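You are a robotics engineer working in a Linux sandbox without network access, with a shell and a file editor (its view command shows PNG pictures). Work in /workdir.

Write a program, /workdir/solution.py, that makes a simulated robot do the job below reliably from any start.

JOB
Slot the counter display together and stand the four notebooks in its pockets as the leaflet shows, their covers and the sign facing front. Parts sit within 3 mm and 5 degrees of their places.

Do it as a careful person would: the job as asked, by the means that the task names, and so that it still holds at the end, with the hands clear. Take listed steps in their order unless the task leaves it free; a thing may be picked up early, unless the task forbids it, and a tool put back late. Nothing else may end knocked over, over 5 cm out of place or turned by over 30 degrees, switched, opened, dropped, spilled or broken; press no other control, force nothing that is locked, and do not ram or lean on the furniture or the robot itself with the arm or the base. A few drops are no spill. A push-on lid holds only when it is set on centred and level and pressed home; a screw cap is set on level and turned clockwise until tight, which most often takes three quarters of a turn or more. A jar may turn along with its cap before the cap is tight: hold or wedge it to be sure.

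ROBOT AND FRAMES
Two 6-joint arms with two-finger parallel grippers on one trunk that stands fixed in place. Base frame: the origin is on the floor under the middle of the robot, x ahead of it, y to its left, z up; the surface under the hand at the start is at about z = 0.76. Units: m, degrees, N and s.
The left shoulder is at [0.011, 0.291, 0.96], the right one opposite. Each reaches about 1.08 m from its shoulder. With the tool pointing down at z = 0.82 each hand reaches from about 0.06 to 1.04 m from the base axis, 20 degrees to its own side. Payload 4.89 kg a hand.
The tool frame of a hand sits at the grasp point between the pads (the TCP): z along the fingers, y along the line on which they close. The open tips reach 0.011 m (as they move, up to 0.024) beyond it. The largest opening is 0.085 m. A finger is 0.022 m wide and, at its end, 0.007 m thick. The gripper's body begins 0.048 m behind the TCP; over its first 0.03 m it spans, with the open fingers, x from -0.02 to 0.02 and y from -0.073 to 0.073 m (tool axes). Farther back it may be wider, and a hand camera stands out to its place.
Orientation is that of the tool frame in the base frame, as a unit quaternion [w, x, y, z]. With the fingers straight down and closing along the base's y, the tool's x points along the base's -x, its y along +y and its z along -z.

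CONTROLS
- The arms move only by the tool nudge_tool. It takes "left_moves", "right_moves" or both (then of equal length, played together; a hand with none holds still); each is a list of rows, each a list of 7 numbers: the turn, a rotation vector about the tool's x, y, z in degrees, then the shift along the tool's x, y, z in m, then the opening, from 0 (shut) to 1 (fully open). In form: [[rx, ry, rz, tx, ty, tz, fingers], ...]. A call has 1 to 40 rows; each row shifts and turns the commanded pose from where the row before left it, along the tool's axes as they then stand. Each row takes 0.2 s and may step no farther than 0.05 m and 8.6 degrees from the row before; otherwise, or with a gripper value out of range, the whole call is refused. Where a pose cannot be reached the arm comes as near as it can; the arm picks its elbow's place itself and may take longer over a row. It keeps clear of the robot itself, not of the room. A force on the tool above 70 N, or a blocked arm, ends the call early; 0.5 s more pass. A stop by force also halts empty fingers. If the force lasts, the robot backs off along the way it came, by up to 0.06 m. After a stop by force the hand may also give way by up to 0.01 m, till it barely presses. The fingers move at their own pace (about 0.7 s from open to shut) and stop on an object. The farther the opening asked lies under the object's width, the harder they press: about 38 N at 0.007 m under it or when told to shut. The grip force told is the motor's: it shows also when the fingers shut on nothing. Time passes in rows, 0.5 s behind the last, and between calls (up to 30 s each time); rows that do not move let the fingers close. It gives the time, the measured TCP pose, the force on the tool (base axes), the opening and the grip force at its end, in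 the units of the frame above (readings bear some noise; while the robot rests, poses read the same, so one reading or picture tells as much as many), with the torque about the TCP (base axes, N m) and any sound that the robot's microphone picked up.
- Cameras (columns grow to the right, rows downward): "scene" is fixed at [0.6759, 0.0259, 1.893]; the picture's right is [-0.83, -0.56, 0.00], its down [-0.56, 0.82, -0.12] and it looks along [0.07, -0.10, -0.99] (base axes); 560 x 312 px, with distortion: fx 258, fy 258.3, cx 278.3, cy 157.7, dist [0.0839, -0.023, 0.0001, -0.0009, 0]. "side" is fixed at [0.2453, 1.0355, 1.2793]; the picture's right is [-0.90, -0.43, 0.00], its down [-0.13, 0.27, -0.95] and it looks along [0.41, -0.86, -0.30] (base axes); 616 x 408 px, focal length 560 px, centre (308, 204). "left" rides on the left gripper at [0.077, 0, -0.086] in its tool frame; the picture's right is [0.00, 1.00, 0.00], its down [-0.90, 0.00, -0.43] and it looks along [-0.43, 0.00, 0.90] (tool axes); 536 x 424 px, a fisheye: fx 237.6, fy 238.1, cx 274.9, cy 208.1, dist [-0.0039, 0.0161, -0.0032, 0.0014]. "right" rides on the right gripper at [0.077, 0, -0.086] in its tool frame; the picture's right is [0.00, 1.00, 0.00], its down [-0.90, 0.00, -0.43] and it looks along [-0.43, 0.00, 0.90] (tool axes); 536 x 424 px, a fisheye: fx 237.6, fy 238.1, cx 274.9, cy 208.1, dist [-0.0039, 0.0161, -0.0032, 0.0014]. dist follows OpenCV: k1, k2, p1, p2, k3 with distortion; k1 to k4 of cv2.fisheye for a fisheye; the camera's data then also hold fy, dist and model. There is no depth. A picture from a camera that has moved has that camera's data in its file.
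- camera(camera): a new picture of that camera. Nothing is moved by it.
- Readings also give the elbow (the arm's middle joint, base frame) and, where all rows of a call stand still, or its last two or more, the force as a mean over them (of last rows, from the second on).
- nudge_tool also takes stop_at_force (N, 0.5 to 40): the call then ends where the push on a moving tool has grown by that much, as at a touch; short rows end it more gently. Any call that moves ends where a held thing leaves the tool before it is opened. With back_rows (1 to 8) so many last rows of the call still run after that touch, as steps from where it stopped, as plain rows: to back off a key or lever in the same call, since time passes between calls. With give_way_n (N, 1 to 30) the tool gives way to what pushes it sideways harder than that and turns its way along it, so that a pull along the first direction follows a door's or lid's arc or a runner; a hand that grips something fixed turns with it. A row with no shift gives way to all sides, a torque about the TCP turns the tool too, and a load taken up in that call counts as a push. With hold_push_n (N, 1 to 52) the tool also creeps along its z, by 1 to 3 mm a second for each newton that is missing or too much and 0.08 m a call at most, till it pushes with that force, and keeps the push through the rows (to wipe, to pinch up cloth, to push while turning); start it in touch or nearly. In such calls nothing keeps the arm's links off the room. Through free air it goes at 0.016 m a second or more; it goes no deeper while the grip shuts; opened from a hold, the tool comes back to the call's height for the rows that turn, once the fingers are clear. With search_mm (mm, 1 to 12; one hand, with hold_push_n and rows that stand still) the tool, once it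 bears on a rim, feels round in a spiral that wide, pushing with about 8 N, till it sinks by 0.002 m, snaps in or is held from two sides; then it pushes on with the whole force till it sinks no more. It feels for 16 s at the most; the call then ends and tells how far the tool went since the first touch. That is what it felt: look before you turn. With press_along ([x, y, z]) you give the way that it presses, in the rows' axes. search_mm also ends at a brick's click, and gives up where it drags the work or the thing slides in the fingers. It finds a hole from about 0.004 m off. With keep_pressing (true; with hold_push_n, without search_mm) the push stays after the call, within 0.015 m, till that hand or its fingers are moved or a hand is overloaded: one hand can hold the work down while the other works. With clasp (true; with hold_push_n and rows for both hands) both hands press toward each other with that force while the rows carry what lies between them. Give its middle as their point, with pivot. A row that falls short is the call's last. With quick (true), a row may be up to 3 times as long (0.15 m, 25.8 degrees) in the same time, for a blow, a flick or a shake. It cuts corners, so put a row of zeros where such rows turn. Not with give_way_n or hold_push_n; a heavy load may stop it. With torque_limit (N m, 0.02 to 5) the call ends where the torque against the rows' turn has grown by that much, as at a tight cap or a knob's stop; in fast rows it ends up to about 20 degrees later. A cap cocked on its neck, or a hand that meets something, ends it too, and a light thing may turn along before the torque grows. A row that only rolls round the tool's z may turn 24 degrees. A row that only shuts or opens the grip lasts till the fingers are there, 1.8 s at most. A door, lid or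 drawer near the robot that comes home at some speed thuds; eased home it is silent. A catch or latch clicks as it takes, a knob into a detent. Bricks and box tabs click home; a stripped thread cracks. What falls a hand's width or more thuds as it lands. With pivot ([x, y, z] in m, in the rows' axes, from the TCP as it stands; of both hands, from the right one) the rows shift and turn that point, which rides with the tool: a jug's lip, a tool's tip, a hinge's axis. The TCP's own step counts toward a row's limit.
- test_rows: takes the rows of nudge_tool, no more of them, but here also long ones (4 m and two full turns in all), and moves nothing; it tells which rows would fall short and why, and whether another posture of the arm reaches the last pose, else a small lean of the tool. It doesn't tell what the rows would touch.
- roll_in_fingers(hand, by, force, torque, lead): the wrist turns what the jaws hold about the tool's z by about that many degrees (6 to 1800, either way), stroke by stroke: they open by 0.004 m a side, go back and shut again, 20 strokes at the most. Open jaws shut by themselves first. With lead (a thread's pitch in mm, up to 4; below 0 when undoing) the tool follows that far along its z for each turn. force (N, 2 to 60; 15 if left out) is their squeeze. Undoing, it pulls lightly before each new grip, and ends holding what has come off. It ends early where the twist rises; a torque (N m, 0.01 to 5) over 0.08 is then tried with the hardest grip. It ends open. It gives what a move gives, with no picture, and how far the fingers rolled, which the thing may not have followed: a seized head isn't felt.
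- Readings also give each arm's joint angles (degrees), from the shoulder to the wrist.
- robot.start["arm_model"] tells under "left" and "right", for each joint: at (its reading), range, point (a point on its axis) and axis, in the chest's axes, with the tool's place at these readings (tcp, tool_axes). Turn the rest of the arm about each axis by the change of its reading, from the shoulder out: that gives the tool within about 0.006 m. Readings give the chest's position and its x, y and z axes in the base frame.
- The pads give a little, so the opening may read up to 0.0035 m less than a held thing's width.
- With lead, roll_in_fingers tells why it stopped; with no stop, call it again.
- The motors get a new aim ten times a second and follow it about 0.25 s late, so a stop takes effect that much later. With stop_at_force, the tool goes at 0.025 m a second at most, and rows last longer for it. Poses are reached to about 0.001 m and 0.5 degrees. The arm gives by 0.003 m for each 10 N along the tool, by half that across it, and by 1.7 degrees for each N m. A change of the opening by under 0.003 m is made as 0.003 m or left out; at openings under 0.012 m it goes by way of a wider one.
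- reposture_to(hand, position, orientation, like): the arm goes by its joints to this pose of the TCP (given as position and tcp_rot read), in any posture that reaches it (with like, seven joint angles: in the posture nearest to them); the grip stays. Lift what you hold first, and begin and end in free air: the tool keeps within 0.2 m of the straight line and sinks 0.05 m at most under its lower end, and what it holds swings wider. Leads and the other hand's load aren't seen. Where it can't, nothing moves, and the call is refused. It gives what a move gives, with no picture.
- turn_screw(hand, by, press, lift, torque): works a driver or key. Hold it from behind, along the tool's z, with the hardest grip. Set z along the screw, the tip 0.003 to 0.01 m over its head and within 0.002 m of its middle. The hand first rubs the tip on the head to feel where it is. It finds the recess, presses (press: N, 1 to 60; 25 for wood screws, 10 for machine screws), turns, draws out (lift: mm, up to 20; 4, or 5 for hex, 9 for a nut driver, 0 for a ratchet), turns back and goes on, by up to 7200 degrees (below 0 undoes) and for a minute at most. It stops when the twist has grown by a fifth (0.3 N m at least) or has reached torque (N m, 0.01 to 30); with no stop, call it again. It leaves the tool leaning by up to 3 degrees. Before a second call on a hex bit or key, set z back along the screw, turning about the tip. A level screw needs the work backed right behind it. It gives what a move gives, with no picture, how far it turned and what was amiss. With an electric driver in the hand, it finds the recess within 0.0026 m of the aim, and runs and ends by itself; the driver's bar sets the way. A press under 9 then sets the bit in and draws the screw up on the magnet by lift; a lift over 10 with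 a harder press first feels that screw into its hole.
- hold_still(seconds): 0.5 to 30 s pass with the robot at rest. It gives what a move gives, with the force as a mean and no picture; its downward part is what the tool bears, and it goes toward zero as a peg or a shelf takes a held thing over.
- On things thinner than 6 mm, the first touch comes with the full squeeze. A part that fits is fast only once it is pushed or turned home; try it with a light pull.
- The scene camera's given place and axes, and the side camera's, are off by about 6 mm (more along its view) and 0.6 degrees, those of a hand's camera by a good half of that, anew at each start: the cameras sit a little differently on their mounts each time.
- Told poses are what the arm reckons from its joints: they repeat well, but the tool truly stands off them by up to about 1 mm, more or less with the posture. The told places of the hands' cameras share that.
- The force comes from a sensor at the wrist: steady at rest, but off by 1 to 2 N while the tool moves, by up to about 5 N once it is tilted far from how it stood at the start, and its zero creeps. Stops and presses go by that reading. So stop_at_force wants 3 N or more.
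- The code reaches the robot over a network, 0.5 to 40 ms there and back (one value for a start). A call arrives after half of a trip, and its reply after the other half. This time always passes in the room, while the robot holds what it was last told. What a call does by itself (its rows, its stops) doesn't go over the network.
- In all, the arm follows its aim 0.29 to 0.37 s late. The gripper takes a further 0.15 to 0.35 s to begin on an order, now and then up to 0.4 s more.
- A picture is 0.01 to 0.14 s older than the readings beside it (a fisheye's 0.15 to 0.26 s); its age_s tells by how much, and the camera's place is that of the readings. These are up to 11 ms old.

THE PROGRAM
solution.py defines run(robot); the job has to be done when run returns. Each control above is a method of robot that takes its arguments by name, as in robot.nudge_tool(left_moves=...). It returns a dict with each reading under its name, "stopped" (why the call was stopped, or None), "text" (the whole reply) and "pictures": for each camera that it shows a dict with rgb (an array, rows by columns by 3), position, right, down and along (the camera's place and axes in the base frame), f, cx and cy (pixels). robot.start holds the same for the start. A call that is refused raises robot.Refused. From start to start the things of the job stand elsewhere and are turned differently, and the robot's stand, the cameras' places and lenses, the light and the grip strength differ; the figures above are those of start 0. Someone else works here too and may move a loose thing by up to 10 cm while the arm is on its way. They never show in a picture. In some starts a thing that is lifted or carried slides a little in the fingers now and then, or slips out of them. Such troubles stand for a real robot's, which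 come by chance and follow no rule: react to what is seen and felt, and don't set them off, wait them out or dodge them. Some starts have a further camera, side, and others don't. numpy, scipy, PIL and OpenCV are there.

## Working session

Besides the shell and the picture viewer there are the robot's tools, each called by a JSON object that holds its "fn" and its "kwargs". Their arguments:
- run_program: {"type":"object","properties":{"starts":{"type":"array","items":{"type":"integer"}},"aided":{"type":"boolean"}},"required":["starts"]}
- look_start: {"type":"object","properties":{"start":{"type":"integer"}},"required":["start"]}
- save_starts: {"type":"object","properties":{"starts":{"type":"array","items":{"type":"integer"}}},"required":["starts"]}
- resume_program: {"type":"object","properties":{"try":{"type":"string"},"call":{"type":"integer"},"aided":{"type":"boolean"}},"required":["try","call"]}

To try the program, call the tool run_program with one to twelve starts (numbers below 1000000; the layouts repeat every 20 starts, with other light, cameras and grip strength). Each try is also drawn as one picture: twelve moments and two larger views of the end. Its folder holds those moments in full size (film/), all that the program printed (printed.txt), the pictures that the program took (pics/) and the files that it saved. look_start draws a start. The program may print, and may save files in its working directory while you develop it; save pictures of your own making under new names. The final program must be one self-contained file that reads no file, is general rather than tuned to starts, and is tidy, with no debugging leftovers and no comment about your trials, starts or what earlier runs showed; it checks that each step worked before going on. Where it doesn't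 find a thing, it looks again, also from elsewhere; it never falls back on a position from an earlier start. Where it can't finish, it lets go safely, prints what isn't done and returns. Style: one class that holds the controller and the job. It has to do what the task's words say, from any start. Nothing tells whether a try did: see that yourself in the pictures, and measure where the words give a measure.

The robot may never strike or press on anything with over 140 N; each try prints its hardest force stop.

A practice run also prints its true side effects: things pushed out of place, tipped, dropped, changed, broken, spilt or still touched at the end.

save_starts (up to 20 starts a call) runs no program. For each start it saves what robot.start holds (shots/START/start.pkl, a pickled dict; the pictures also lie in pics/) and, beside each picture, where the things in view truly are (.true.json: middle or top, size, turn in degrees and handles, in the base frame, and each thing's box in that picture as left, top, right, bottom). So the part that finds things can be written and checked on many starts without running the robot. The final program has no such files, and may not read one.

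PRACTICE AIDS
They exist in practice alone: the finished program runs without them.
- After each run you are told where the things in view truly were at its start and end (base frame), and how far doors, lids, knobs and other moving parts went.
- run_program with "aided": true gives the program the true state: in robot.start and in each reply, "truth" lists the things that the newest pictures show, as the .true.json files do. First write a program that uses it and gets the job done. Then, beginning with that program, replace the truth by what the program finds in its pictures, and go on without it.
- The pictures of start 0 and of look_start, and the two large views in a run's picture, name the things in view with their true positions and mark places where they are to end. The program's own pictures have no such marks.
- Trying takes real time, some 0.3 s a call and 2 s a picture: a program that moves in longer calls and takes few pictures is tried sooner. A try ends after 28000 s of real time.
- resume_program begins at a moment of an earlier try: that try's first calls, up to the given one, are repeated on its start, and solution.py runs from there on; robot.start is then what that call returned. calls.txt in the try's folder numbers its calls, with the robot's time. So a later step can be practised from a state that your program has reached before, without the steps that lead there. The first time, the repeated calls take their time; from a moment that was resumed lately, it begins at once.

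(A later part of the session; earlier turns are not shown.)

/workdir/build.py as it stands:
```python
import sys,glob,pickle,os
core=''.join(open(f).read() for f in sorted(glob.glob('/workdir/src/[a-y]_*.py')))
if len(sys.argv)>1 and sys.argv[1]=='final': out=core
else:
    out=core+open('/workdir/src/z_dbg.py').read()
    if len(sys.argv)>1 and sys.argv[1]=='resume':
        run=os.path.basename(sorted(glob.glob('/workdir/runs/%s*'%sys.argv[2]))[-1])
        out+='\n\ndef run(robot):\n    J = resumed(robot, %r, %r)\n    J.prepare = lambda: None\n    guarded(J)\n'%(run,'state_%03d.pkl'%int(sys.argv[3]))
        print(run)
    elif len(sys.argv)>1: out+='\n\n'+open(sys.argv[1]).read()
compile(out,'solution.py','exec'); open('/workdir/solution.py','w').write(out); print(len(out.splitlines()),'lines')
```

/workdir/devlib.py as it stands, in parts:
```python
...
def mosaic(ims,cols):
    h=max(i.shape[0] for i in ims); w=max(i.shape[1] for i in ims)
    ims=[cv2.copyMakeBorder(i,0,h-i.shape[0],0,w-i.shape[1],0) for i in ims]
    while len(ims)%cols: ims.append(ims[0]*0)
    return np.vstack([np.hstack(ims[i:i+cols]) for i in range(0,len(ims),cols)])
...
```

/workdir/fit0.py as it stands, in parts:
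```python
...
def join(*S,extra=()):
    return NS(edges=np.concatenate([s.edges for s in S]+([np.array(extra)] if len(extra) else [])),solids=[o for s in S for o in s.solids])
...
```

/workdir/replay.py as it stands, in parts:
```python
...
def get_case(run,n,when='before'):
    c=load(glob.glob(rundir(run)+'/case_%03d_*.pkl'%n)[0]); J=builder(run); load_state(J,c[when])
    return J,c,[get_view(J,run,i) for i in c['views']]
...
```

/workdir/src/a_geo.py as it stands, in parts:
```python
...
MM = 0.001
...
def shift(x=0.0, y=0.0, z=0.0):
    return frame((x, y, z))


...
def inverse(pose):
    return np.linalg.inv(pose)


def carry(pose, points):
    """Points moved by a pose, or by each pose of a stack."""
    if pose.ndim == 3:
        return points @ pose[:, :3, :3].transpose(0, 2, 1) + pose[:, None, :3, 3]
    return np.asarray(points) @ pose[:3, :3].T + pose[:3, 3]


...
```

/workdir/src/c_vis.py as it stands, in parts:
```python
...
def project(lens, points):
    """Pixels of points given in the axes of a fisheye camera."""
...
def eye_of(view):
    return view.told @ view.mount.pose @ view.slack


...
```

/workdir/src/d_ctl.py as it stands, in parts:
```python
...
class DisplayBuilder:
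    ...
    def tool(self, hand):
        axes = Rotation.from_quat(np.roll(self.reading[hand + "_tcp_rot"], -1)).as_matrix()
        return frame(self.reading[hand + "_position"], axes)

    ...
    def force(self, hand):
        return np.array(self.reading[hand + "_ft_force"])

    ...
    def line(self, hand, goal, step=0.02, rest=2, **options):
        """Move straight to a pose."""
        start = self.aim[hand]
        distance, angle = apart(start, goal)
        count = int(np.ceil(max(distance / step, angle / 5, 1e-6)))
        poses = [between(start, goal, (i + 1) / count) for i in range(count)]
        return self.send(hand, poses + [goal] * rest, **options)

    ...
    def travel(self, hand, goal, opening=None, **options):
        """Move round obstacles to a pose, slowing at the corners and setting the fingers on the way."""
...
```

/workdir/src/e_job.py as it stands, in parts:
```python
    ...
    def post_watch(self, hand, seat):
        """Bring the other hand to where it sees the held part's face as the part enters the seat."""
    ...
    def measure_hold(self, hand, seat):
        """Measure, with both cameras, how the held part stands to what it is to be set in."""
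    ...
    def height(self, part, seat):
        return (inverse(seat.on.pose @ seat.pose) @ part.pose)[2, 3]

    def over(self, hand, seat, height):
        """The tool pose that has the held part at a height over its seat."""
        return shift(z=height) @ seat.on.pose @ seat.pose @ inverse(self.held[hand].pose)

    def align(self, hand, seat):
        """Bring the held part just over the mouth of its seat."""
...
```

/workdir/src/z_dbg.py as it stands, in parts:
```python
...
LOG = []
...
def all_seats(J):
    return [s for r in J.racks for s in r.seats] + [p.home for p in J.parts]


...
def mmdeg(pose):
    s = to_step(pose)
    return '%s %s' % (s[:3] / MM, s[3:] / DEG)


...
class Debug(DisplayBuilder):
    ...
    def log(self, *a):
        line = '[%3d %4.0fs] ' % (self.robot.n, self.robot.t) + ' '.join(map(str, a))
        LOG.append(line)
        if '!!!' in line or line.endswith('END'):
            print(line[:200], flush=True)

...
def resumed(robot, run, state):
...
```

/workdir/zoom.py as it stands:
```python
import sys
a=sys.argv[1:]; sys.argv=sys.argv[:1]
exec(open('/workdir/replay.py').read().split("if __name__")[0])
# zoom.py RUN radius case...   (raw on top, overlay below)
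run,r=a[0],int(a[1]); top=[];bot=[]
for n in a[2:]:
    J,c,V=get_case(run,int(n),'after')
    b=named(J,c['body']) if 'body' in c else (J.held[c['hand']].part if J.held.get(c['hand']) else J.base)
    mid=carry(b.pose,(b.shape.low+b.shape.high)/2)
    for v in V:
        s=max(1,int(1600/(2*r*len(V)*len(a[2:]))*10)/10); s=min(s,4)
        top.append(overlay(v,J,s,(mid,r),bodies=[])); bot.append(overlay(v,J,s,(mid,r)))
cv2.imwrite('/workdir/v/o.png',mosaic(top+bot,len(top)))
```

```bash
cd /workdir && grep -n -e "notebook vs seat" -e "^\[.*lower" -e MOVE -e FAIL runs/013_start0/log.txt | sed -n '/green/,$p' | cut -c1-170; echo; grep -n -e "notebook vs seat" -e "^\[.*lower" -e MOVE -e FAIL runs/013_start8/log.txt | sed -n '/green/,$p' | head -40 | cut -c1-170
```

```text
75:[243  602s] === MOVE green notebook to base right x 0 z -7 lean 0 flip 1 cost 0.08
78:[259  642s] hold green notebook vs seat [  0.54  -0.55 100.68] [-0.1   0.31  0.25] | in hand [0.33 0.42 0.5 ] [-0.16  0.22 -0.09] | holder [ 0.56 -0.19 -0.33] [-0.06  
79:[262  645s] hold green notebook vs seat [ 0.59  1.42 83.09] [ 0.28 -0.25 -0.29] | in hand [ 0.61  0.12 -0.32] [ 0.07 -0.07 -0.09] | holder [-0.16 -0.13  0.21] [ 0.01 -
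80:[265  647s] hold green notebook vs seat [ 1.3   0.65 82.99] [ 0.34 -0.29 -0.31] | in hand [0.26 0.25 0.15] [ 0.06 -0.03 -0.01] | holder [ 0.12 -0.15 -0.06] [-0.   -0. 
81:[266  650s] lower 4 vs seat [ 0.7   0.28 70.99] [ 0.18 -0.29 -0.31] dF [-0.7 -0.2  0.1]
82:[267  657s] lower 4 vs seat [ 1.1   0.73 -0.61] [ 0.26 -0.2  -0.31] dF [-0.1  0.4  1.4]
84:[271  662s] === MOVE red notebook to base right x 0 z -11 lean -15 flip 1 cost 0.26
87:[288  710s] hold red notebook vs seat [-1.11  0.68 98.23] [-0.04 -0.41  0.36] | in hand [-2.23  0.28 -1.57] [-0.14 -0.17  0.23] | holder [ 0.04  0.26 -0.28] [ 0.02 -0.
88:[291  712s] hold red notebook vs seat [-0.56  0.18 82.75] [0.17 0.12 0.09] | in hand [-0.02  0.09  0.  ] [ 0.03 -0.05  0.06] | holder [ 0.01  0.15 -0.1 ] [ 0.01 -0.01 
89:[292  715s] lower 4 vs seat [-0.65  0.2  70.25] [0.17 0.12 0.09] dF [-0.4  0.3  0. ]
90:[293  722s] lower 4 vs seat [0.97 0.22 0.25] [0.25 0.04 0.08] dF [0.4 0.5 1.2]
92:[297  728s] === MOVE purple notebook to base right x 0 z 0 lean -15 flip 0 cost 0.52
95:[313  777s] hold purple notebook vs seat [ 0.17 -0.39 93.73] [-0.23  0.4  -0.36] | in hand [-0.16  0.41 -0.92] [-0.26  0.4  -0.12] | holder [0.25 0.07 0.14] [0.03 0.02
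96:[316  780s] hold purple notebook vs seat [ 0.19  0.43 77.64] [ 0.09 -0.04 -0.27] | in hand [ 0.17 -0.02 -0.41] [ 0.02  0.03 -0.08] | holder [-0.16 -0.18 -0.02] [-0.02 
97:[317  783s] lower 4 vs seat [-0.01  0.75 65.14] [ 0.09 -0.04 -0.27] dF [-0.1 -0.1 -0.4]
98:[318  790s] lower 4 vs seat [ 0.11  0.88 -0.16] [ 0.09 -0.04 -0.27] dF [0.1 0.1 1.1]
100:[322  795s] !!! FAIL RuntimeError('the purple notebook does not sit right')
101:[322  795s] === MOVE purple notebook to base right x 0 z 0 lean -15 flip 1 cost 0.49
104:[339  844s] hold purple notebook vs seat [-0.09  0.39 94.74] [ 0.14 -0.02  0.05] | in hand [-0.33  0.59  0.49] [-0.04 -0.07  0.01] | holder [0.31 0.25 0.19] [-0.05  0
105:[342  846s] hold purple notebook vs seat [ 0.05  0.61 77.4 ] [ 0.21 -0.14 -0.08] | in hand [ 0.23 -0.03 -0.02] [ 0.05 -0.12 -0.11] | holder [-0.28  0.02  0.21] [0.   
106:[343  850s] lower 4 vs seat [ 0.35  0.74 65.7 ] [ 0.21 -0.14 -0.08] dF [-0.3 -0.5  0.1]
107:[344  856s] lower 4 vs seat [-0.56  0.6  -0.2 ] [ 0.21 -0.14 -0.08] dF [-0.1 -0.3  1. ]
109:[348  861s] === MOVE orange notebook to base right x 0 z 0 lean -30 flip 0 cost 0.60
112:[368  920s] hold orange notebook vs seat [-0.56  0.26 95.53] [-0.41  0.56 -0.14] | in hand [-1.31  0.35  0.21] [-0.31  0.7  -0.04] | holder [-0.23  0.18  0.01] [-0.03
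113:[371  922s] hold orange notebook vs seat [-0.78 -0.63 77.48] [-0.15  0.12 -0.05] | in hand [ 0.23  0.06 -0.69] [-0.05 -0.09  0.06] | holder [ 0.04  0.12 -0.04] [ 0.01
114:[372  925s] lower 4 vs seat [-0.98 -0.22 65.08] [-0.15  0.12 -0.05] dF [-0.2  0.3  0. ]
115:[373  929s] lower 4 vs seat [-2.18 -2.37 33.67] [-0.54  0.36  0.05] dF [-1.2  0.8  0.6]
116:[374  930s] lower 7 vs seat [-2.08 -2.07 33.47] [-0.58  0.43  0.23] dF [0.4 0.  0.5]
117:[376  930s] hold orange notebook vs seat [-0.29 -2.13 34.36] [-0.47 -0.54  0.32] | in hand [ 2.14 -0.05  0.92] [ 0.07 -0.98 -0.02] | holder [-0.12 -0.38  0.02] [-0.01
118:[379  935s] hold orange notebook vs seat [-1.19 -1.03 79.23] [-0.36  0.1   0.06] | in hand [-2.66 -0.   -0.47] [0.02 0.98 0.03] | holder [0.   0.64 0.02] [ 0.01 -0.05
119:[382  937s] hold orange notebook vs seat [-0.58 -0.49 77.86] [-0.45  0.17  0.02] | in hand [ 0.6   0.07 -0.13] [-0.06  0.07 -0.07] | holder [ 0.05 -0.5   0.05] [-0.  
120:[383  940s] lower 4 vs seat [-0.28 -0.78 65.16] [-0.45  0.17  0.02] dF [ 0.1 -0.2  0.8]
121:[384  944s] lower 4 vs seat [-1.43 -1.7  33.76] [-0.46  0.42  0.28] dF [-0.4  0.1  0.7]
122:[385  945s] lower 7 vs seat [-1.53 -1.6  33.86] [-0.43  0.34  0.1 ] dF [-1.   0.7  0.5]
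123:[387  945s] hold orange notebook vs seat [-0.04 -1.72 34.52] [-0.35 -0.92  0.15] | in hand [ 1.6  -0.03  0.92] [ 0.06 -1.21  0.01] | holder [ 0.03 -0.04  0.2 ] [ 0.06
124:[390  950s] hold orange notebook vs seat [-1.07  0.1  79.76] [-0.12 -0.27  0.21] | in hand [-1.48  0.03 -0.27] [-0.01  0.89 -0.11] | holder [-0.4  -0.11  0.09] [-0.02
125:[391  953s] lower 4 vs seat [-1.16 -0.29 65.76] [-0.12 -0.27  0.21] dF [ 0.  -0.2  0.5]
126:[392  956s] lower 4 vs seat [-1.83 -1.36 34.26] [-0.51 -0.19  0.31] dF [-1.7 -0.1  2.2]
127:[393  958s] lower 7 vs seat [-1.98 -1.11 33.85] [-0.38 -0.01  0.19] dF [ 0.2  0.5 -1. ]
128:[395  958s] hold orange notebook vs seat [-0.22 -1.32 34.34] [-0.25 -0.91  0.26] | in hand [ 1.83 -0.1   0.45] [ 0.12 -0.9   0.06] | holder [ 0.1  -0.07 -0.04] [ 0.  
129:[398  963s] hold orange notebook vs seat [-1.03  1.39 79.28] [ 0.32 -0.32 -0.01] | in hand [-2.14  0.08 -0.41] [-0.06  0.93 -0.12] | holder [-0.46  0.42 -0.07] [ 0.  
130:[401  964s] hold orange notebook vs seat [-0.53 -0.89 77.83] [ 0.04  0.25 -0.14] | in hand [-0.27  0.03 -0.02] [-0.02  0.12  0.08] | holder [ 0.69 -0.26 -0.17] [-0.02
131:[404  966s] hold orange notebook vs seat [-0.9   0.25 77.37] [ 0.02  0.16 -0.16] | in hand [0.08 0.   0.1 ] [ 0.   -0.06 -0.06] | holder [-0.32  0.12  0.34] [ 0.03 -0
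132:[405  969s] lower 4 vs seat [-1.39  0.36 65.67] [ 0.02  0.16 -0.16] dF [ 0.2 -0.1  0.2]
133:[406  976s] lower 4 vs seat [-0.62  1.43  0.47] [ 0.17 -0.19 -0.2 ] dF [0.  0.6 1.3]
135:[410  981s] === MOVE sign to base left x -110 z -67 lean 45 flip 0 cost 0.99
144:[442 1039s] !!! FAIL RuntimeError('the sign does not come over its place')
145:[442 1039s] === MOVE sign to base right x 70 z -27 lean -45 flip 0 cost 0.86
152:[463 1062s] !!! FAIL RuntimeError('the sign does not come over its place')
153:[463 1062s] === MOVE sign to base right x 70 z -27 lean -45 flip 0 cost 1.08
160:[482 1080s] !!! FAIL RuntimeError('the sign does not come over its place')
161:[482 1080s] === MOVE sign to base right x 70 z -23 lean -45 flip 0 cost 1.06
168:[504 1103s] !!! FAIL RuntimeError('the sign does not come over its place')

96:[289  688s] === MOVE green notebook to base right x 0 z -7 lean -30 flip 1 cost 0.47
99:[306  736s] hold green notebook vs seat [ -2.22   0.58 100.85] [0.11 0.15 0.06] | in hand [-3.02  0.18 -1.03] [0.07 0.19 0.05] | holder [-0.28  0.72 -1.17] [ 0.04 -0.0
100:[309  738s] hold green notebook vs seat [-0.26  0.31 83.27] [ 0.05 -0.09  0.  ] | in hand [ 0.04 -0.15  0.65] [-0.09 -0.27 -0.03] | holder [-0.11  0.04  0.09] [-0.03 
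101:[310  741s] lower 4 vs seat [-0.69  0.41 70.57] [ 0.03 -0.07 -0.08] dF [ 0.  -0.2  0.3]
102:[311  744s] lower 4 vs seat [-1.34 -0.98 51.68] [-0.4   0.09  0.21] dF [-1.1  0.  -0.3]
103:[312  745s] lower 7 vs seat [-1.34 -1.69 50.67] [-0.28  0.09  0.01] dF [0.2 0.6 1.6]
104:[314  745s] hold green notebook vs seat [-1.18 -2.09 50.78] [-0.57  0.06 -0.11] | in hand [ 0.23 -0.35  0.13] [-0.26 -0.03 -0.07] | holder [ 0.05 -0.05  0.04] [ 0.   
105:[317  749s] hold green notebook vs seat [-1.72 -0.19 85.7 ] [-0.34  0.1  -0.03] | in hand [-0.54 -0.1  -0.35] [ 0.09  0.25 -0.01] | holder [ 0.05  0.17 -0.23] [ 0.03 
106:[320  750s] hold green notebook vs seat [-0.88  0.08 83.21] [0.15 0.11 0.04] | in hand [0.24 0.27 0.32] [ 0.07 -0.26  0.1 ] | holder [-0.03 -0.02  0.19] [-0.02  0.01 
107:[321  754s] lower 4 vs seat [-1.35  0.01 69.71] [0.15 0.11 0.04] dF [-0.3 -0.4  0.4]
108:[322  760s] lower 4 vs seat [0.13 0.67 0.1 ] [ 0.23 -0.12  0.02] dF [0.5 0.4 1. ]
110:[326  766s] === MOVE red notebook to base right x 30 z -4 lean -45 flip 0 cost 0.99
113:[345  822s] hold red notebook vs seat [-1.32 -0.68 99.89] [-0.17 -0.14  0.05] | in hand [-0.75 -0.39  0.22] [-0.04  0.11  0.03] | holder [-0.22 -0.32  0.59] [ 0.07 -0
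114:[348  825s] hold red notebook vs seat [ 0.78 -0.16 83.83] [-0.3   0.04  0.18] | in hand [-0.5  -0.05  1.23] [-0.13  0.18  0.08] | holder [0.24 0.64 0.1 ] [ 0.   -0.01
115:[349  828s] lower 4 vs seat [ 0.51 -0.55 71.33] [-0.3   0.04  0.18] dF [-0.2 -0.6  0.7]
116:[350  834s] lower 4 vs seat [ 0.   -0.59  0.47] [-0.23  0.11  0.15] dF [0.4 0.7 1.1]
118:[354  839s] === MOVE purple notebook to base right x 0 z 0 lean -45 flip 1 cost 0.73
121:[374  894s] hold purple notebook vs seat [-0.54  0.04 96.42] [ 0.16  0.42 -0.22] | in hand [0.54 0.46 1.09] [-0.05  0.14  0.07] | holder [ 0.29 -0.63 -0.2 ] [-0.1   0
122:[377  896s] hold purple notebook vs seat [ 0.06 -0.66 78.44] [-0.17 -0.2  -0.24] | in hand [-0.29 -0.24 -0.01] [ 0.06  0.05 -0.06] | holder [-0.21  0.24 -0.  ] [ 0.02
123:[378  899s] lower 4 vs seat [-0.62 -0.55 65.43] [-0.1  -0.13 -0.27] dF [-0.3  0.1  0. ]
124:[379  905s] lower 4 vs seat [0.77 0.01 5.34] [-0.07 -0.31 -0.19] dF [-0.1 -0.2  1.1]
125:[380  906s] lower 7 vs seat [0.48 0.1  5.34] [ 0.01 -0.23 -0.22] dF [0.5 0.3 1.1]
126:[382  906s] hold purple notebook vs seat [ 1.74 -0.16  5.13] [-0.05 -0.39 -0.25] | in hand [ 1.05  0.04 -0.33] [-0.1  -0.19  0.02] | holder [ 0.22  0.17 -0.15] [-0.04
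127:[385  913s] hold purple notebook vs seat [-2.92 -0.33 79.86] [-0.21  1.3  -0.16] | in hand [-4.06 -0.28 -2.02] [ 0.05  1.71 -0.05] | holder [-0.34 -0.16  0.16] [ 0.03
128:[388  915s] hold purple notebook vs seat [-0.14 -0.03 76.37] [0.17 0.12 0.26] | in hand [ 0.64 -0.11 -2.13] [-0.04 -0.31 -0.07] | holder [ 0.21  0.01 -0.07] [-0.    0
129:[389  918s] lower 4 vs seat [-0.44 -0.02 66.07] [0.17 0.12 0.26] dF [ 0.3 -0.1  0.7]
130:[390  924s] lower 4 vs seat [-0.41  0.18  0.37] [0.17 0.12 0.26] dF [-0.5  0.1  0.9]
132:[394  930s] === MOVE orange notebook to notebook rack right x 0 z 0 lean 0 flip 1 cost 0.05
135:[415  980s] hold orange notebook vs seat [-0.07 -0.05 56.09] [-0.28  0.35  0.27] | in hand [ 0.11 -0.35 -0.05] [-0.13  0.08 -0.01] | holder [ 0.16 -0.52 -0.76] [ 0.1 
136:[418  982s] hold orange notebook vs seat [ 0.05 -0.05 38.32] [-0.11 -0.05  0.06] | in hand [0.05 0.08 0.71] [-0.07 -0.01 -0.01] | holder [-0.16  0.26  0.44] [0.05 0.0
137:[419  985s] lower 4 vs seat [-0.03  0.22 25.52] [-0.11 -0.05  0.06] dF [ 0.6 -0.1  0.3]
138:[420  988s] lower 4 vs seat [0.03 0.3  1.12] [-0.11 -0.05  0.06] dF [-0.3  0.5  1.1]
140:[424  993s] === MOVE orange notebook to base left x 0 z 0 lean 45 flip 0 cost 0.94
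143:[446 1051s] hold orange notebook vs seat [ 3.38 -0.42 94.88] [-0.09 -0.88 -0.09] | in hand [ 3.14 -0.39  0.13] [ 0.04 -0.54 -0.12] | holder [ 0.57 -0.26  0.22] [ 0.05
144:[449 1053s] hold orange notebook vs seat [-0.51 -0.53 77.22] [-0.06  0.18 -0.06] | in hand [ 0.61  0.11 -0.68] [-0.05 -0.09  0.01] | holder [-0.12 -0.14  0.01] [0.01 
145:[450 1056s] lower 4 vs seat [-0.49 -0.13 65.22] [-0.06  0.18 -0.06] dF [-1.   0.   0.4]
146:[451 1059s] lower 4 vs seat [-0.24  0.66 37.02] [ 0.02  0.25 -0.03] dF [0.7 0.2 1.4]
147:[452 1061s] lower 7 vs seat [ 0.16  0.66 36.82] [ 0.02  0.25 -0.03] dF [-0.6 -0.7 -0.1]
148:[454 1061s] hold orange notebook vs seat [-0.25  0.49 36.77] [0.06 0.3  0.02] | in hand [-0.61 -0.13 -0.11] [ 0.01  0.01 -0.  ] | holder [-0.04  0.14 -0.03] [-0.04  0
149:[457 1065s] hold orange notebook vs seat [-0.32  0.04 81.3 ] [-0.07  0.39 -0.16] | in hand [ 0.1  -0.14  0.2 ] [-0.02  0.2  -0.05] | holder [-0.04 -0.34  0.15] [ 0.03
```

```bash
cd /workdir && python3 zoom.py 013_start8 130 100 106
```

```text
(no output)
```

View /workdir/v/o.png

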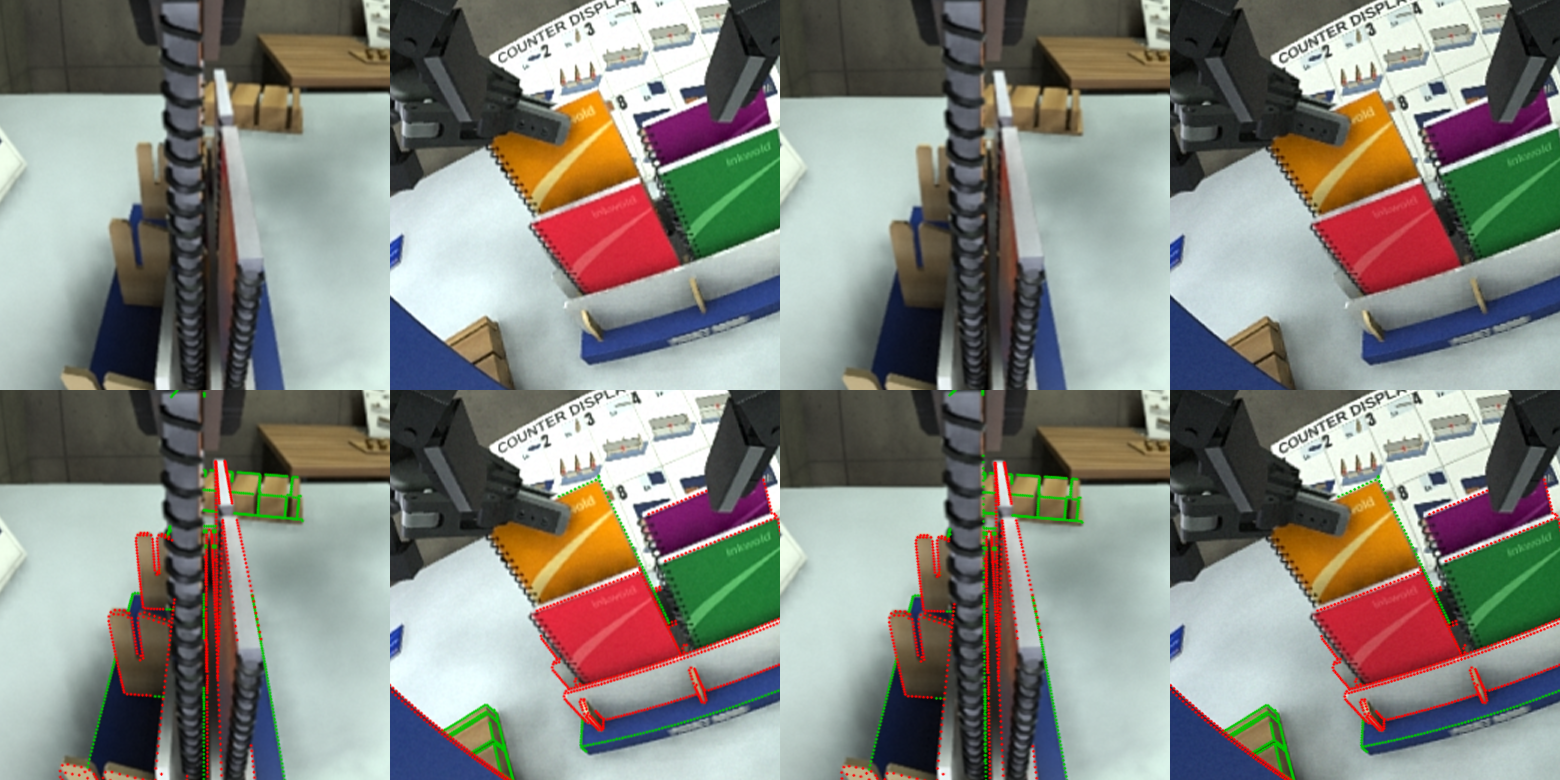

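```bash
cd /workdir && ls runs/013_start8/state_* | tr '\n' ' '; cat > x20.py <<'EOF'
def run(robot):
    J = resumed(robot, '013_start8', 'state_488.pkl')
    try:
        hand = 'left'
        part = J.held[hand].part
        seat = part.home
        J.travel(hand, J.over(hand, seat, seat.hover))
        J.post_watch(hand, seat)
        J.align(hand, seat)
        goal = seat.on.pose @ seat.pose
        for c in J.parts[:6]:
            J.log(c.name, mmdeg(inverse(c.seat.on.pose @ c.seat.pose) @ c.pose))
        for dx, dy in ((0, 0), (2, 0), (-2, 0), (3, 0), (-3, 0), (4, 0), (-4, 0), (5, 0), (-5, 0), (0, 1.5), (0, -1.5), (7, 0), (-7, 0)):
            tgt = lambda h: goal @ shift(dx * MM, dy * MM, h * MM) @ inverse(J.held[hand].pose)
            J.line(hand, tgt(46), 0.004, 4, stop_at_force=5)
            f0, t0 = J.force(hand), np.array(J.reading[hand + '_wrist_torque'])
            r = J.line(hand, tgt(24), 0.0015, 0, stop_at_force=4)
            J.log('probe', dx, dy, mmdeg(inverse(goal) @ part.pose), bool(r))
            if r:
                J.line(hand, shift(z=-0.006) @ J.aim[hand], 0.002, 4)
                df, dt = J.force(hand) - f0, np.array(J.reading[hand + '_wrist_torque']) - t0
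                J.log('   pushed', mmdeg(inverse(goal) @ part.pose), 'F(seat)', df @ goal[:3, :3], 'T(seat, Nmm)', dt @ goal[:3, :3] * 1000, 'tcp', carry(inverse(part.pose), J.tool(hand)[:3, 3]) / MM)
            J.line(hand, shift(z=0.046 - J.height(part, seat)) @ J.aim[hand], 0.004, 2)
        J.line(hand, tgt(80), 0.004, 4, stop_at_force=5)
        J.measure_hold(hand, seat)
    except Exception:
        J.log(traceback.format_exc())
    print('\n'.join(l[:230] for l in LOG))
EOF
python3 build.py x20.py
```

```text
runs/013_start8/state_037.pkl runs/013_start8/state_067.pkl runs/013_start8/state_097.pkl runs/013_start8/state_124.pkl runs/013_start8/state_162.pkl runs/013_start8/state_218.pkl runs/013_start8/state_244.pkl runs/013_start8/state_279.pkl runs/013_start8/state_289.pkl runs/013_start8/state_326.pkl runs/013_start8/state_354.pkl runs/013_start8/state_394.pkl runs/013_start8/state_424.pkl runs/013_start8/state_488.pkl runs/013_start8/state_537.pkl runs/013_start8/state_582.pkl runs/013_start8/state_end.pkl 1698 lines
```

{"fn": "resume_program", "kwargs": {"try": "runs/013_start8", "call": 488, "aided": true}}

```text
start 8: the program ran to its end; ended at 1236 s after 62 calls; force stops 0; side effects: display orange is still touched; picture: runs/014_start8/film.png
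truly, at the start (base frame, m): plywood cheek middle [0.854, -0.053, 0.816], turned -92.0 degrees; plywood cheek middle [0.852, -0.093, 0.816], turned -92.0 degrees; plywood cheek middle [0.851, -0.133, 0.816], turned -92.0 degrees; low cross panel middle [0.682, 0.385, 0.795], turned -64.0 degrees; medium cross panel middle [0.727, 0.407, 0.808], turned -64.0 degrees; tall cross panel middle [0.772, 0.429, 0.82], turned -64.0 degrees; display sign middle [0.815, 0.449, 0.881], turned -64.0 degrees; green display notebook middle [0.696, -0.254, 0.841], turned -104.0 degrees; purple display notebook middle [0.745, -0.266, 0.841], turned -104.0 degrees; red display notebook middle [0.793, -0.278, 0.841], turned -104.0 degrees; orange display notebook middle [0.842, -0.291, 0.841], turned -104.0 degrees; notebook holder middle [0.769, -0.272, 0.781], turned -104.0 degrees; panel holder middle [0.75, 0.418, 0.775], turned -64.0 degrees; cheek holder middle [0.852, -0.093, 0.773], turned -92.0 degrees; display base middle [0.85, 0.12, 0.785], turned -90.0 degrees
truly, at the end (base frame, m): plywood cheek middle [0.85, 0.223, 0.812], turned -90.0 degrees; plywood cheek middle [0.85, 0.12, 0.812], turned -90.0 degrees; plywood cheek middle [0.85, 0.017, 0.812], turned -90.0 degrees; low cross panel middle [0.818, 0.12, 0.808], turned -90.0 degrees; medium cross panel middle [0.834, 0.12, 0.821], turned -90.0 degrees; tall cross panel middle [0.85, 0.12, 0.833], turned -90.0 degrees; display sign middle [0.683, 0.386, 0.88], turned -64.0 degrees; green display notebook middle [0.826, 0.069, 0.853], turned -90.0 degrees; purple display notebook middle [0.842, 0.067, 0.883], turned -90.0 degrees; red display notebook middle [0.825, 0.171, 0.853], turned -90.0 degrees;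 orange display notebook middle [0.843, 0.186, 0.966], turned -90.0 degrees; display base middle [0.85, 0.12, 0.785], turned -90.0 degrees; cheek holder middle [0.852, -0.092, 0.773], turned -92.0 degrees; panel holder middle [0.75, 0.418, 0.775], turned -64.0 degrees; leaflet middle [1.165, 0.118, 0.893], turned -88.0 degrees
.47   88.71  139.62] tcp [ -1.92   1.04 146.5 ]
[527 1187s]   send left 7 {} err [3.5  0.16 2.8 ] [ 0.11 -0.11  0.18] F [ 1.3 -1.6 -0.6] gap 7.1  []
[529 1192s] probe -5 0 [-4.5  -1.49 30.53] [-0.42 -0.01 -0.13] True
[530 1194s]   send left 7 {} err [-3.22 -0.5  -2.99] [ 0.33 -0.01 -0.36] F [-1.5 -3.3  9. ] gap 7.6  []
[530 1194s]    pushed [-4.79 -1.75 28.93] [-0.48 -0.01  0.02] F(seat) [ 1.3  -2.79  9.4 ] T(seat, Nmm) [-461.1   268.33  109.47] tcp [ -1.92   1.04 146.5 ]
[531 1196s]   send left 7 {} err [3.44 0.51 3.02] [-0.14 -0.26  0.34] F [ 1.3 -2.4  0.1] gap 7.1  []
[533 1201s] probe 0 1.5 [ 0.47  1.63 32.53] [ 0.09 -0.16 -0.09] True
[534 1203s]   send left 8 {} err [-4.08 -0.48 -3.27] [-0.24 -0.01  0.4 ] F [ 1.5 -5.6 12.8] gap 7.1  []
[534 1203s]    pushed [ 0.59  2.16 31.72] [ 0.45 -0.01 -0.12] F(seat) [ 4.09  0.02 13.1 ] T(seat, Nmm) [-31.44 389.89  -0.15] tcp [ -1.92   1.04 146.5 ]
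[535 1205s]   send left 6 {} err [5.01 0.3  3.45] [-0.   -0.08  0.04] F [ 1.3 -2.1  0.7] gap 7.1  []
[537 1210s] probe 0 -1.5 [-0.1  -2.52 28.53] [-0.05 -0.09  0.03] True
[538 1212s]   send left 7 {} err [-3.99 -0.14 -3.8 ] [ 0.13  0.1  -0.19] F [-0.8 -4.1 10.9] gap 7.1  []
[538 1212s]    pushed [-0.06 -2.18 28.03] [-0.23  0.09  0.04] F(seat) [ 1.9  -2.19 11.2 ] T(seat, Nmm) [-321.17  298.84   69.59] tcp [ -1.92   1.04 146.5 ]
[539 1214s]   send left 7 {} err [4.29 0.25 3.87] [-0.11 -0.11  0.22] F [ 1.9 -2.3  0.4] gap 7.1  []
[541 1219s] probe 7 0 [ 7.69  0.75 31.33] [ 0.17 -0.08 -0.06] True
[542 1221s]   send left 8 {} err [-4.42  0.02 -2.67] [-0.19  0.1   0.3 ] F [ 1.4 -4.4 10.5] gap 7.1  []
[542 1221s]    pushed [ 7.83  0.91 30.32] [ 0.35  0.1  -0.07] F(seat) [ 2.69 -0.29 10.8 ] T(seat, Nmm) [-90.84 229.66 -10.16] tcp [ -1.92   1.04 146.5 ]
[543 1223s]   send left 6 {} err [3.87 0.1  3.03] [-0.09 -0.19  0.1 ] F [ 1.5 -1.6 -0.1] gap 7.1  []
[545 1228s] probe -7 0 [-6.32  0.89 31.92] [ 0.24 -0.16 -0.03] True
[546 1230s]   send left 7 {} err [-4.05 -0.31 -3.87] [-0.12  0.02  0.27] F [ 1.8 -4.8 12.9] gap 7.1  []
[546 1230s]    pushed [-6.98  0.47 31.51] [ 0.27  0.02 -0.1 ] F(seat) [ 2.68  0.91 13.1 ] T(seat, Nmm) [ -30.94  279.86 -100.12] tcp [ -1.92   1.04 146.5 ]
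[547 1232s]   send left 6 {} err [ 3.6  -0.13  3.74] [ 0.05 -0.24 -0.13] F [ 1.6 -2.7  0.3] gap 7.1  []
[550 1236s] hold orange notebook vs seat [-19.48   0.09  83.11] [-0.03  5.78  0.04] | in hand [-13.58  -0.07   2.93] [-0.03  6.01 -0.  ] | holder [-0.02  0.28  0.28] [-0.    0.05 -0.02] sup 0.69 0.76 case 3
```

```bash
cd /workdir; ls runs | tail -3; grep -v "send left" runs/014_start8/printed.txt | cut -c1-200
```

```text
013_start5
013_start8
014_start8
[493 1115s] hold orange notebook vs seat [ 0.94  0.   95.14] [ 0.04 -0.44  0.09] | in hand [ 0.35 -0.03 -0.07] [ 0.05 -0.26 -0.01] | holder [-0.08  0.06 -0.59] [-0.02 -0.03  0.06] sup 0.66 0.78 case 1
[496 1118s] hold orange notebook vs seat [-0.01 -0.22 77.12] [-0.02  0.1  -0.05] | in hand [ 0.05 -0.16 -0.52] [ 0.08  0.03 -0.03] | holder [ 0.16 -0.06  0.15] [ 0.03 -0.01 -0.02] sup 0.63 0.80 case 2
[496 1118s] left cheek [ 0.02 -0.05 -0.01] [0.35 0.01 0.02]
[496 1118s] middle cheek [ 0.09 -0.01  0.02] [ 0.17  0.03 -0.  ]
[496 1118s] right cheek [-0.01 -0.02  0.01] [ 0.25 -0.01  0.  ]
[496 1118s] low panel [-0.03 -0.04 -0.01] [ 0.27 -0.05  0.11]
[496 1118s] medium panel [ 0.03 -0.16  0.07] [ 0.23 -0.    0.07]
[496 1118s] tall panel [0.15 0.07 0.02] [-0.71  0.09 -0.08]
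[498 1123s] probe 0 0 [ 0.22 -0.2  37.32] [-0.    0.02  0.13] True
[499 1125s]    pushed [ 0.06 -0.24 35.92] [0.18 0.2  0.12] F(seat) [ 1.69 -1.29 12.1 ] T(seat, Nmm) [129.25 170.52 120.07] tcp [ -1.92   1.04 146.5 ]
[502 1132s] probe 2 0 [ 2.33  0.37 24.32] [-0.02  0.1  -0.05] False
[505 1139s] probe -2 0 [-2.54 -0.23 36.01] [0.03 0.2  0.06] True
[506 1141s]    pushed [-1.64 -0.04 34.91] [0.18 0.2  0.12] F(seat) [ 2.09 -0.59 10.6 ] T(seat, Nmm) [-30.34  89.89   9.94] tcp [ -1.92   1.04 146.5 ]
[509 1148s] probe 3 0 [ 1.58 -1.79 32.03] [-0.47  0.27  0.2 ] True
[510 1150s]    pushed [ 3.6  -1.93 30.14] [-0.41 -0.09  0.05] F(seat) [ 2.   -3.29  9.6 ] T(seat, Nmm) [-340.86  178.8   199.61] tcp [ -1.92   1.04 146.5 ]
[513 1156s] probe -3 0 [-2.85  0.62 34.01] [ 0.09  0.2  -0.09] True
[514 1158s]    pushed [-2.64  0.57 33.61] [ 0.23  0.28 -0.21] F(seat) [ 2.89 -0.59 11.  ] T(seat, Nmm) [-30.81 209.9   29.9 ] tcp [ -1.92   1.04 146.5 ]
[517 1165s] probe 4 0 [ 2.69 -1.59 30.33] [-0.4   0.35  0.23] True
[518 1167s]    pushed [ 3.38 -1.58 28.94] [-0.67  0.2   0.47] F(seat) [ 2.7  -1.99 10.2 ] T(seat, Nmm) [-381.41  358.62   79.52] tcp [ -1.92   1.04 146.5 ]
[521 1174s] probe -4 0 [-3.77  0.73 33.41] [ 0.33  0.17 -0.25] True
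[522 1176s]    pushed [-4.    0.83 33.01] [ 0.41  0.46 -0.22] F(seat) [ 1.89 -0.99 11.1 ] T(seat, Nmm) [-21.07 269.95  69.9 ] tcp [ -1.92   1.04 146.5 ]
[525 1183s] probe 5 0 [ 4.43 -2.08 29.05] [-0.66  0.02  0.03] True
[526 1185s]    pushed [ 5.34 -1.68 27.94] [-0.59  0.09  0.06] F(seat) [ 1.6  -2.99 10.1 ] T(seat, Nmm) [-360.47   88.71  139.62] tcp [ -1.92   1.04 146.5 ]
[529 1192s] probe -5 0 [-4.5  -1.49 30.53] [-0.42 -0.01 -0.13] True
[530 1194s]    pushed [-4.79 -1.75 28.93] [-0.48 -0.01  0.02] F(seat) [ 1.3  -2.79  9.4 ] T(seat, Nmm) [-461.1   268.33  109.47] tcp [ -1.92   1.04 146.5 ]
[533 1201s] probe 0 1.5 [ 0.47  1.63 32.53] [ 0.09 -0.16 -0.09] True
[534 1203s]    pushed [ 0.59  2.16 31.72] [ 0.45 -0.01 -0.12] F(seat) [ 4.09  0.02 13.1 ] T(seat, Nmm) [-31.44 389.89  -0.15] tcp [ -1.92   1.04 146.5 ]
[537 1210s] probe 0 -1.5 [-0.1  -2.52 28.53] [-0.05 -0.09  0.03] True
[538 1212s]    pushed [-0.06 -2.18 28.03] [-0.23  0.09  0.04] F(seat) [ 1.9  -2.19 11.2 ] T(seat, Nmm) [-321.17  298.84   69.59] tcp [ -1.92   1.04 146.5 ]
[541 1219s] probe 7 0 [ 7.69  0.75 31.33] [ 0.17 -0.08 -0.06] True
[542 1221s]    pushed [ 7.83  0.91 30.32] [ 0.35  0.1  -0.07] F(seat) [ 2.69 -0.29 10.8 ] T(seat, Nmm) [-90.84 229.66 -10.16] tcp [ -1.92   1.04 146.5 ]
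[545 1228s] probe -7 0 [-6.32  0.89 31.92] [ 0.24 -0.16 -0.03] True
[546 1230s]    pushed [-6.98  0.47 31.51] [ 0.27  0.02 -0.1 ] F(seat) [ 2.68  0.91 13.1 ] T(seat, Nmm) [ -30.94  279.86 -100.12] tcp [ -1.92   1.04 146.5 ]
[550 1236s] hold orange notebook vs seat [-19.48   0.09  83.11] [-0.03  5.78  0.04] | in hand [-13.58  -0.07   2.93] [-0.03  6.01 -0.  ] | holder [-0.02  0.28  0.28] [-0.    0.05 -0.02] sup 0.69 0.76 
```

```bash
cd /workdir && cat > t_nb.py <<'EOF'
import sys
exec(open('/workdir/replay.py').read().split("if __name__")[0])
# rectified face pictures of held notebooks
out=[]
for run,n in (('013_start2',49),('013_start2',54),('013_start2',59),('013_start2',64),('013_start8',101),('013_start8',113)):
    J,c,V=get_case(run,n); h=c['hand']; it=iter(V); J.look=lambda hand: next(it); seat=all_seats(J)[c['seat']]; p=J.held[h].part
    J.measure_hold(h,seat); del J.look
    v=V[1]; s=5
    X,Z=np.meshgrid(np.arange(-60,60,1/s),np.arange(156,-10,-1/s))
    eye=eye_of(v); side=np.sign(carry(inverse(p.pose),eye[:3,3])[1])
    P=np.stack([X,np.full_like(X,3.5*side),Z],-1)*MM
    px=project(v.lens,carry(inverse(eye)@p.pose,P.reshape(-1,3))).reshape(X.shape+(2,)).astype(np.float32)
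    im=cv2.remap(v.lens['rgb'][...,::-1].copy(),px[...,0],px[...,1],cv2.INTER_CUBIC)
    for x in (-50,-47,47): im[::4,int((x+60)*s)]=(255,0,0)
    for z in (0,146): im[int((156-z)*s),::4]=(255,0,0)
    print(p.name,carry(inverse(p.pose),eye[:3,3])/MM)
    out.append(im)
cv2.imwrite('v/o.png',mosaic(out,3))
EOF
python3 t_nb.py
```

```text
green notebook [-145.2  -192.67  132.75]
red notebook [-120.74 -207.28  133.03]
purple notebook [-145.08 -192.15  133.98]
orange notebook [ -60.12 -231.52  135.2 ]
orange notebook [  82.88 -224.62  152.24]
orange notebook [  84.09 -223.12  151.51]
```

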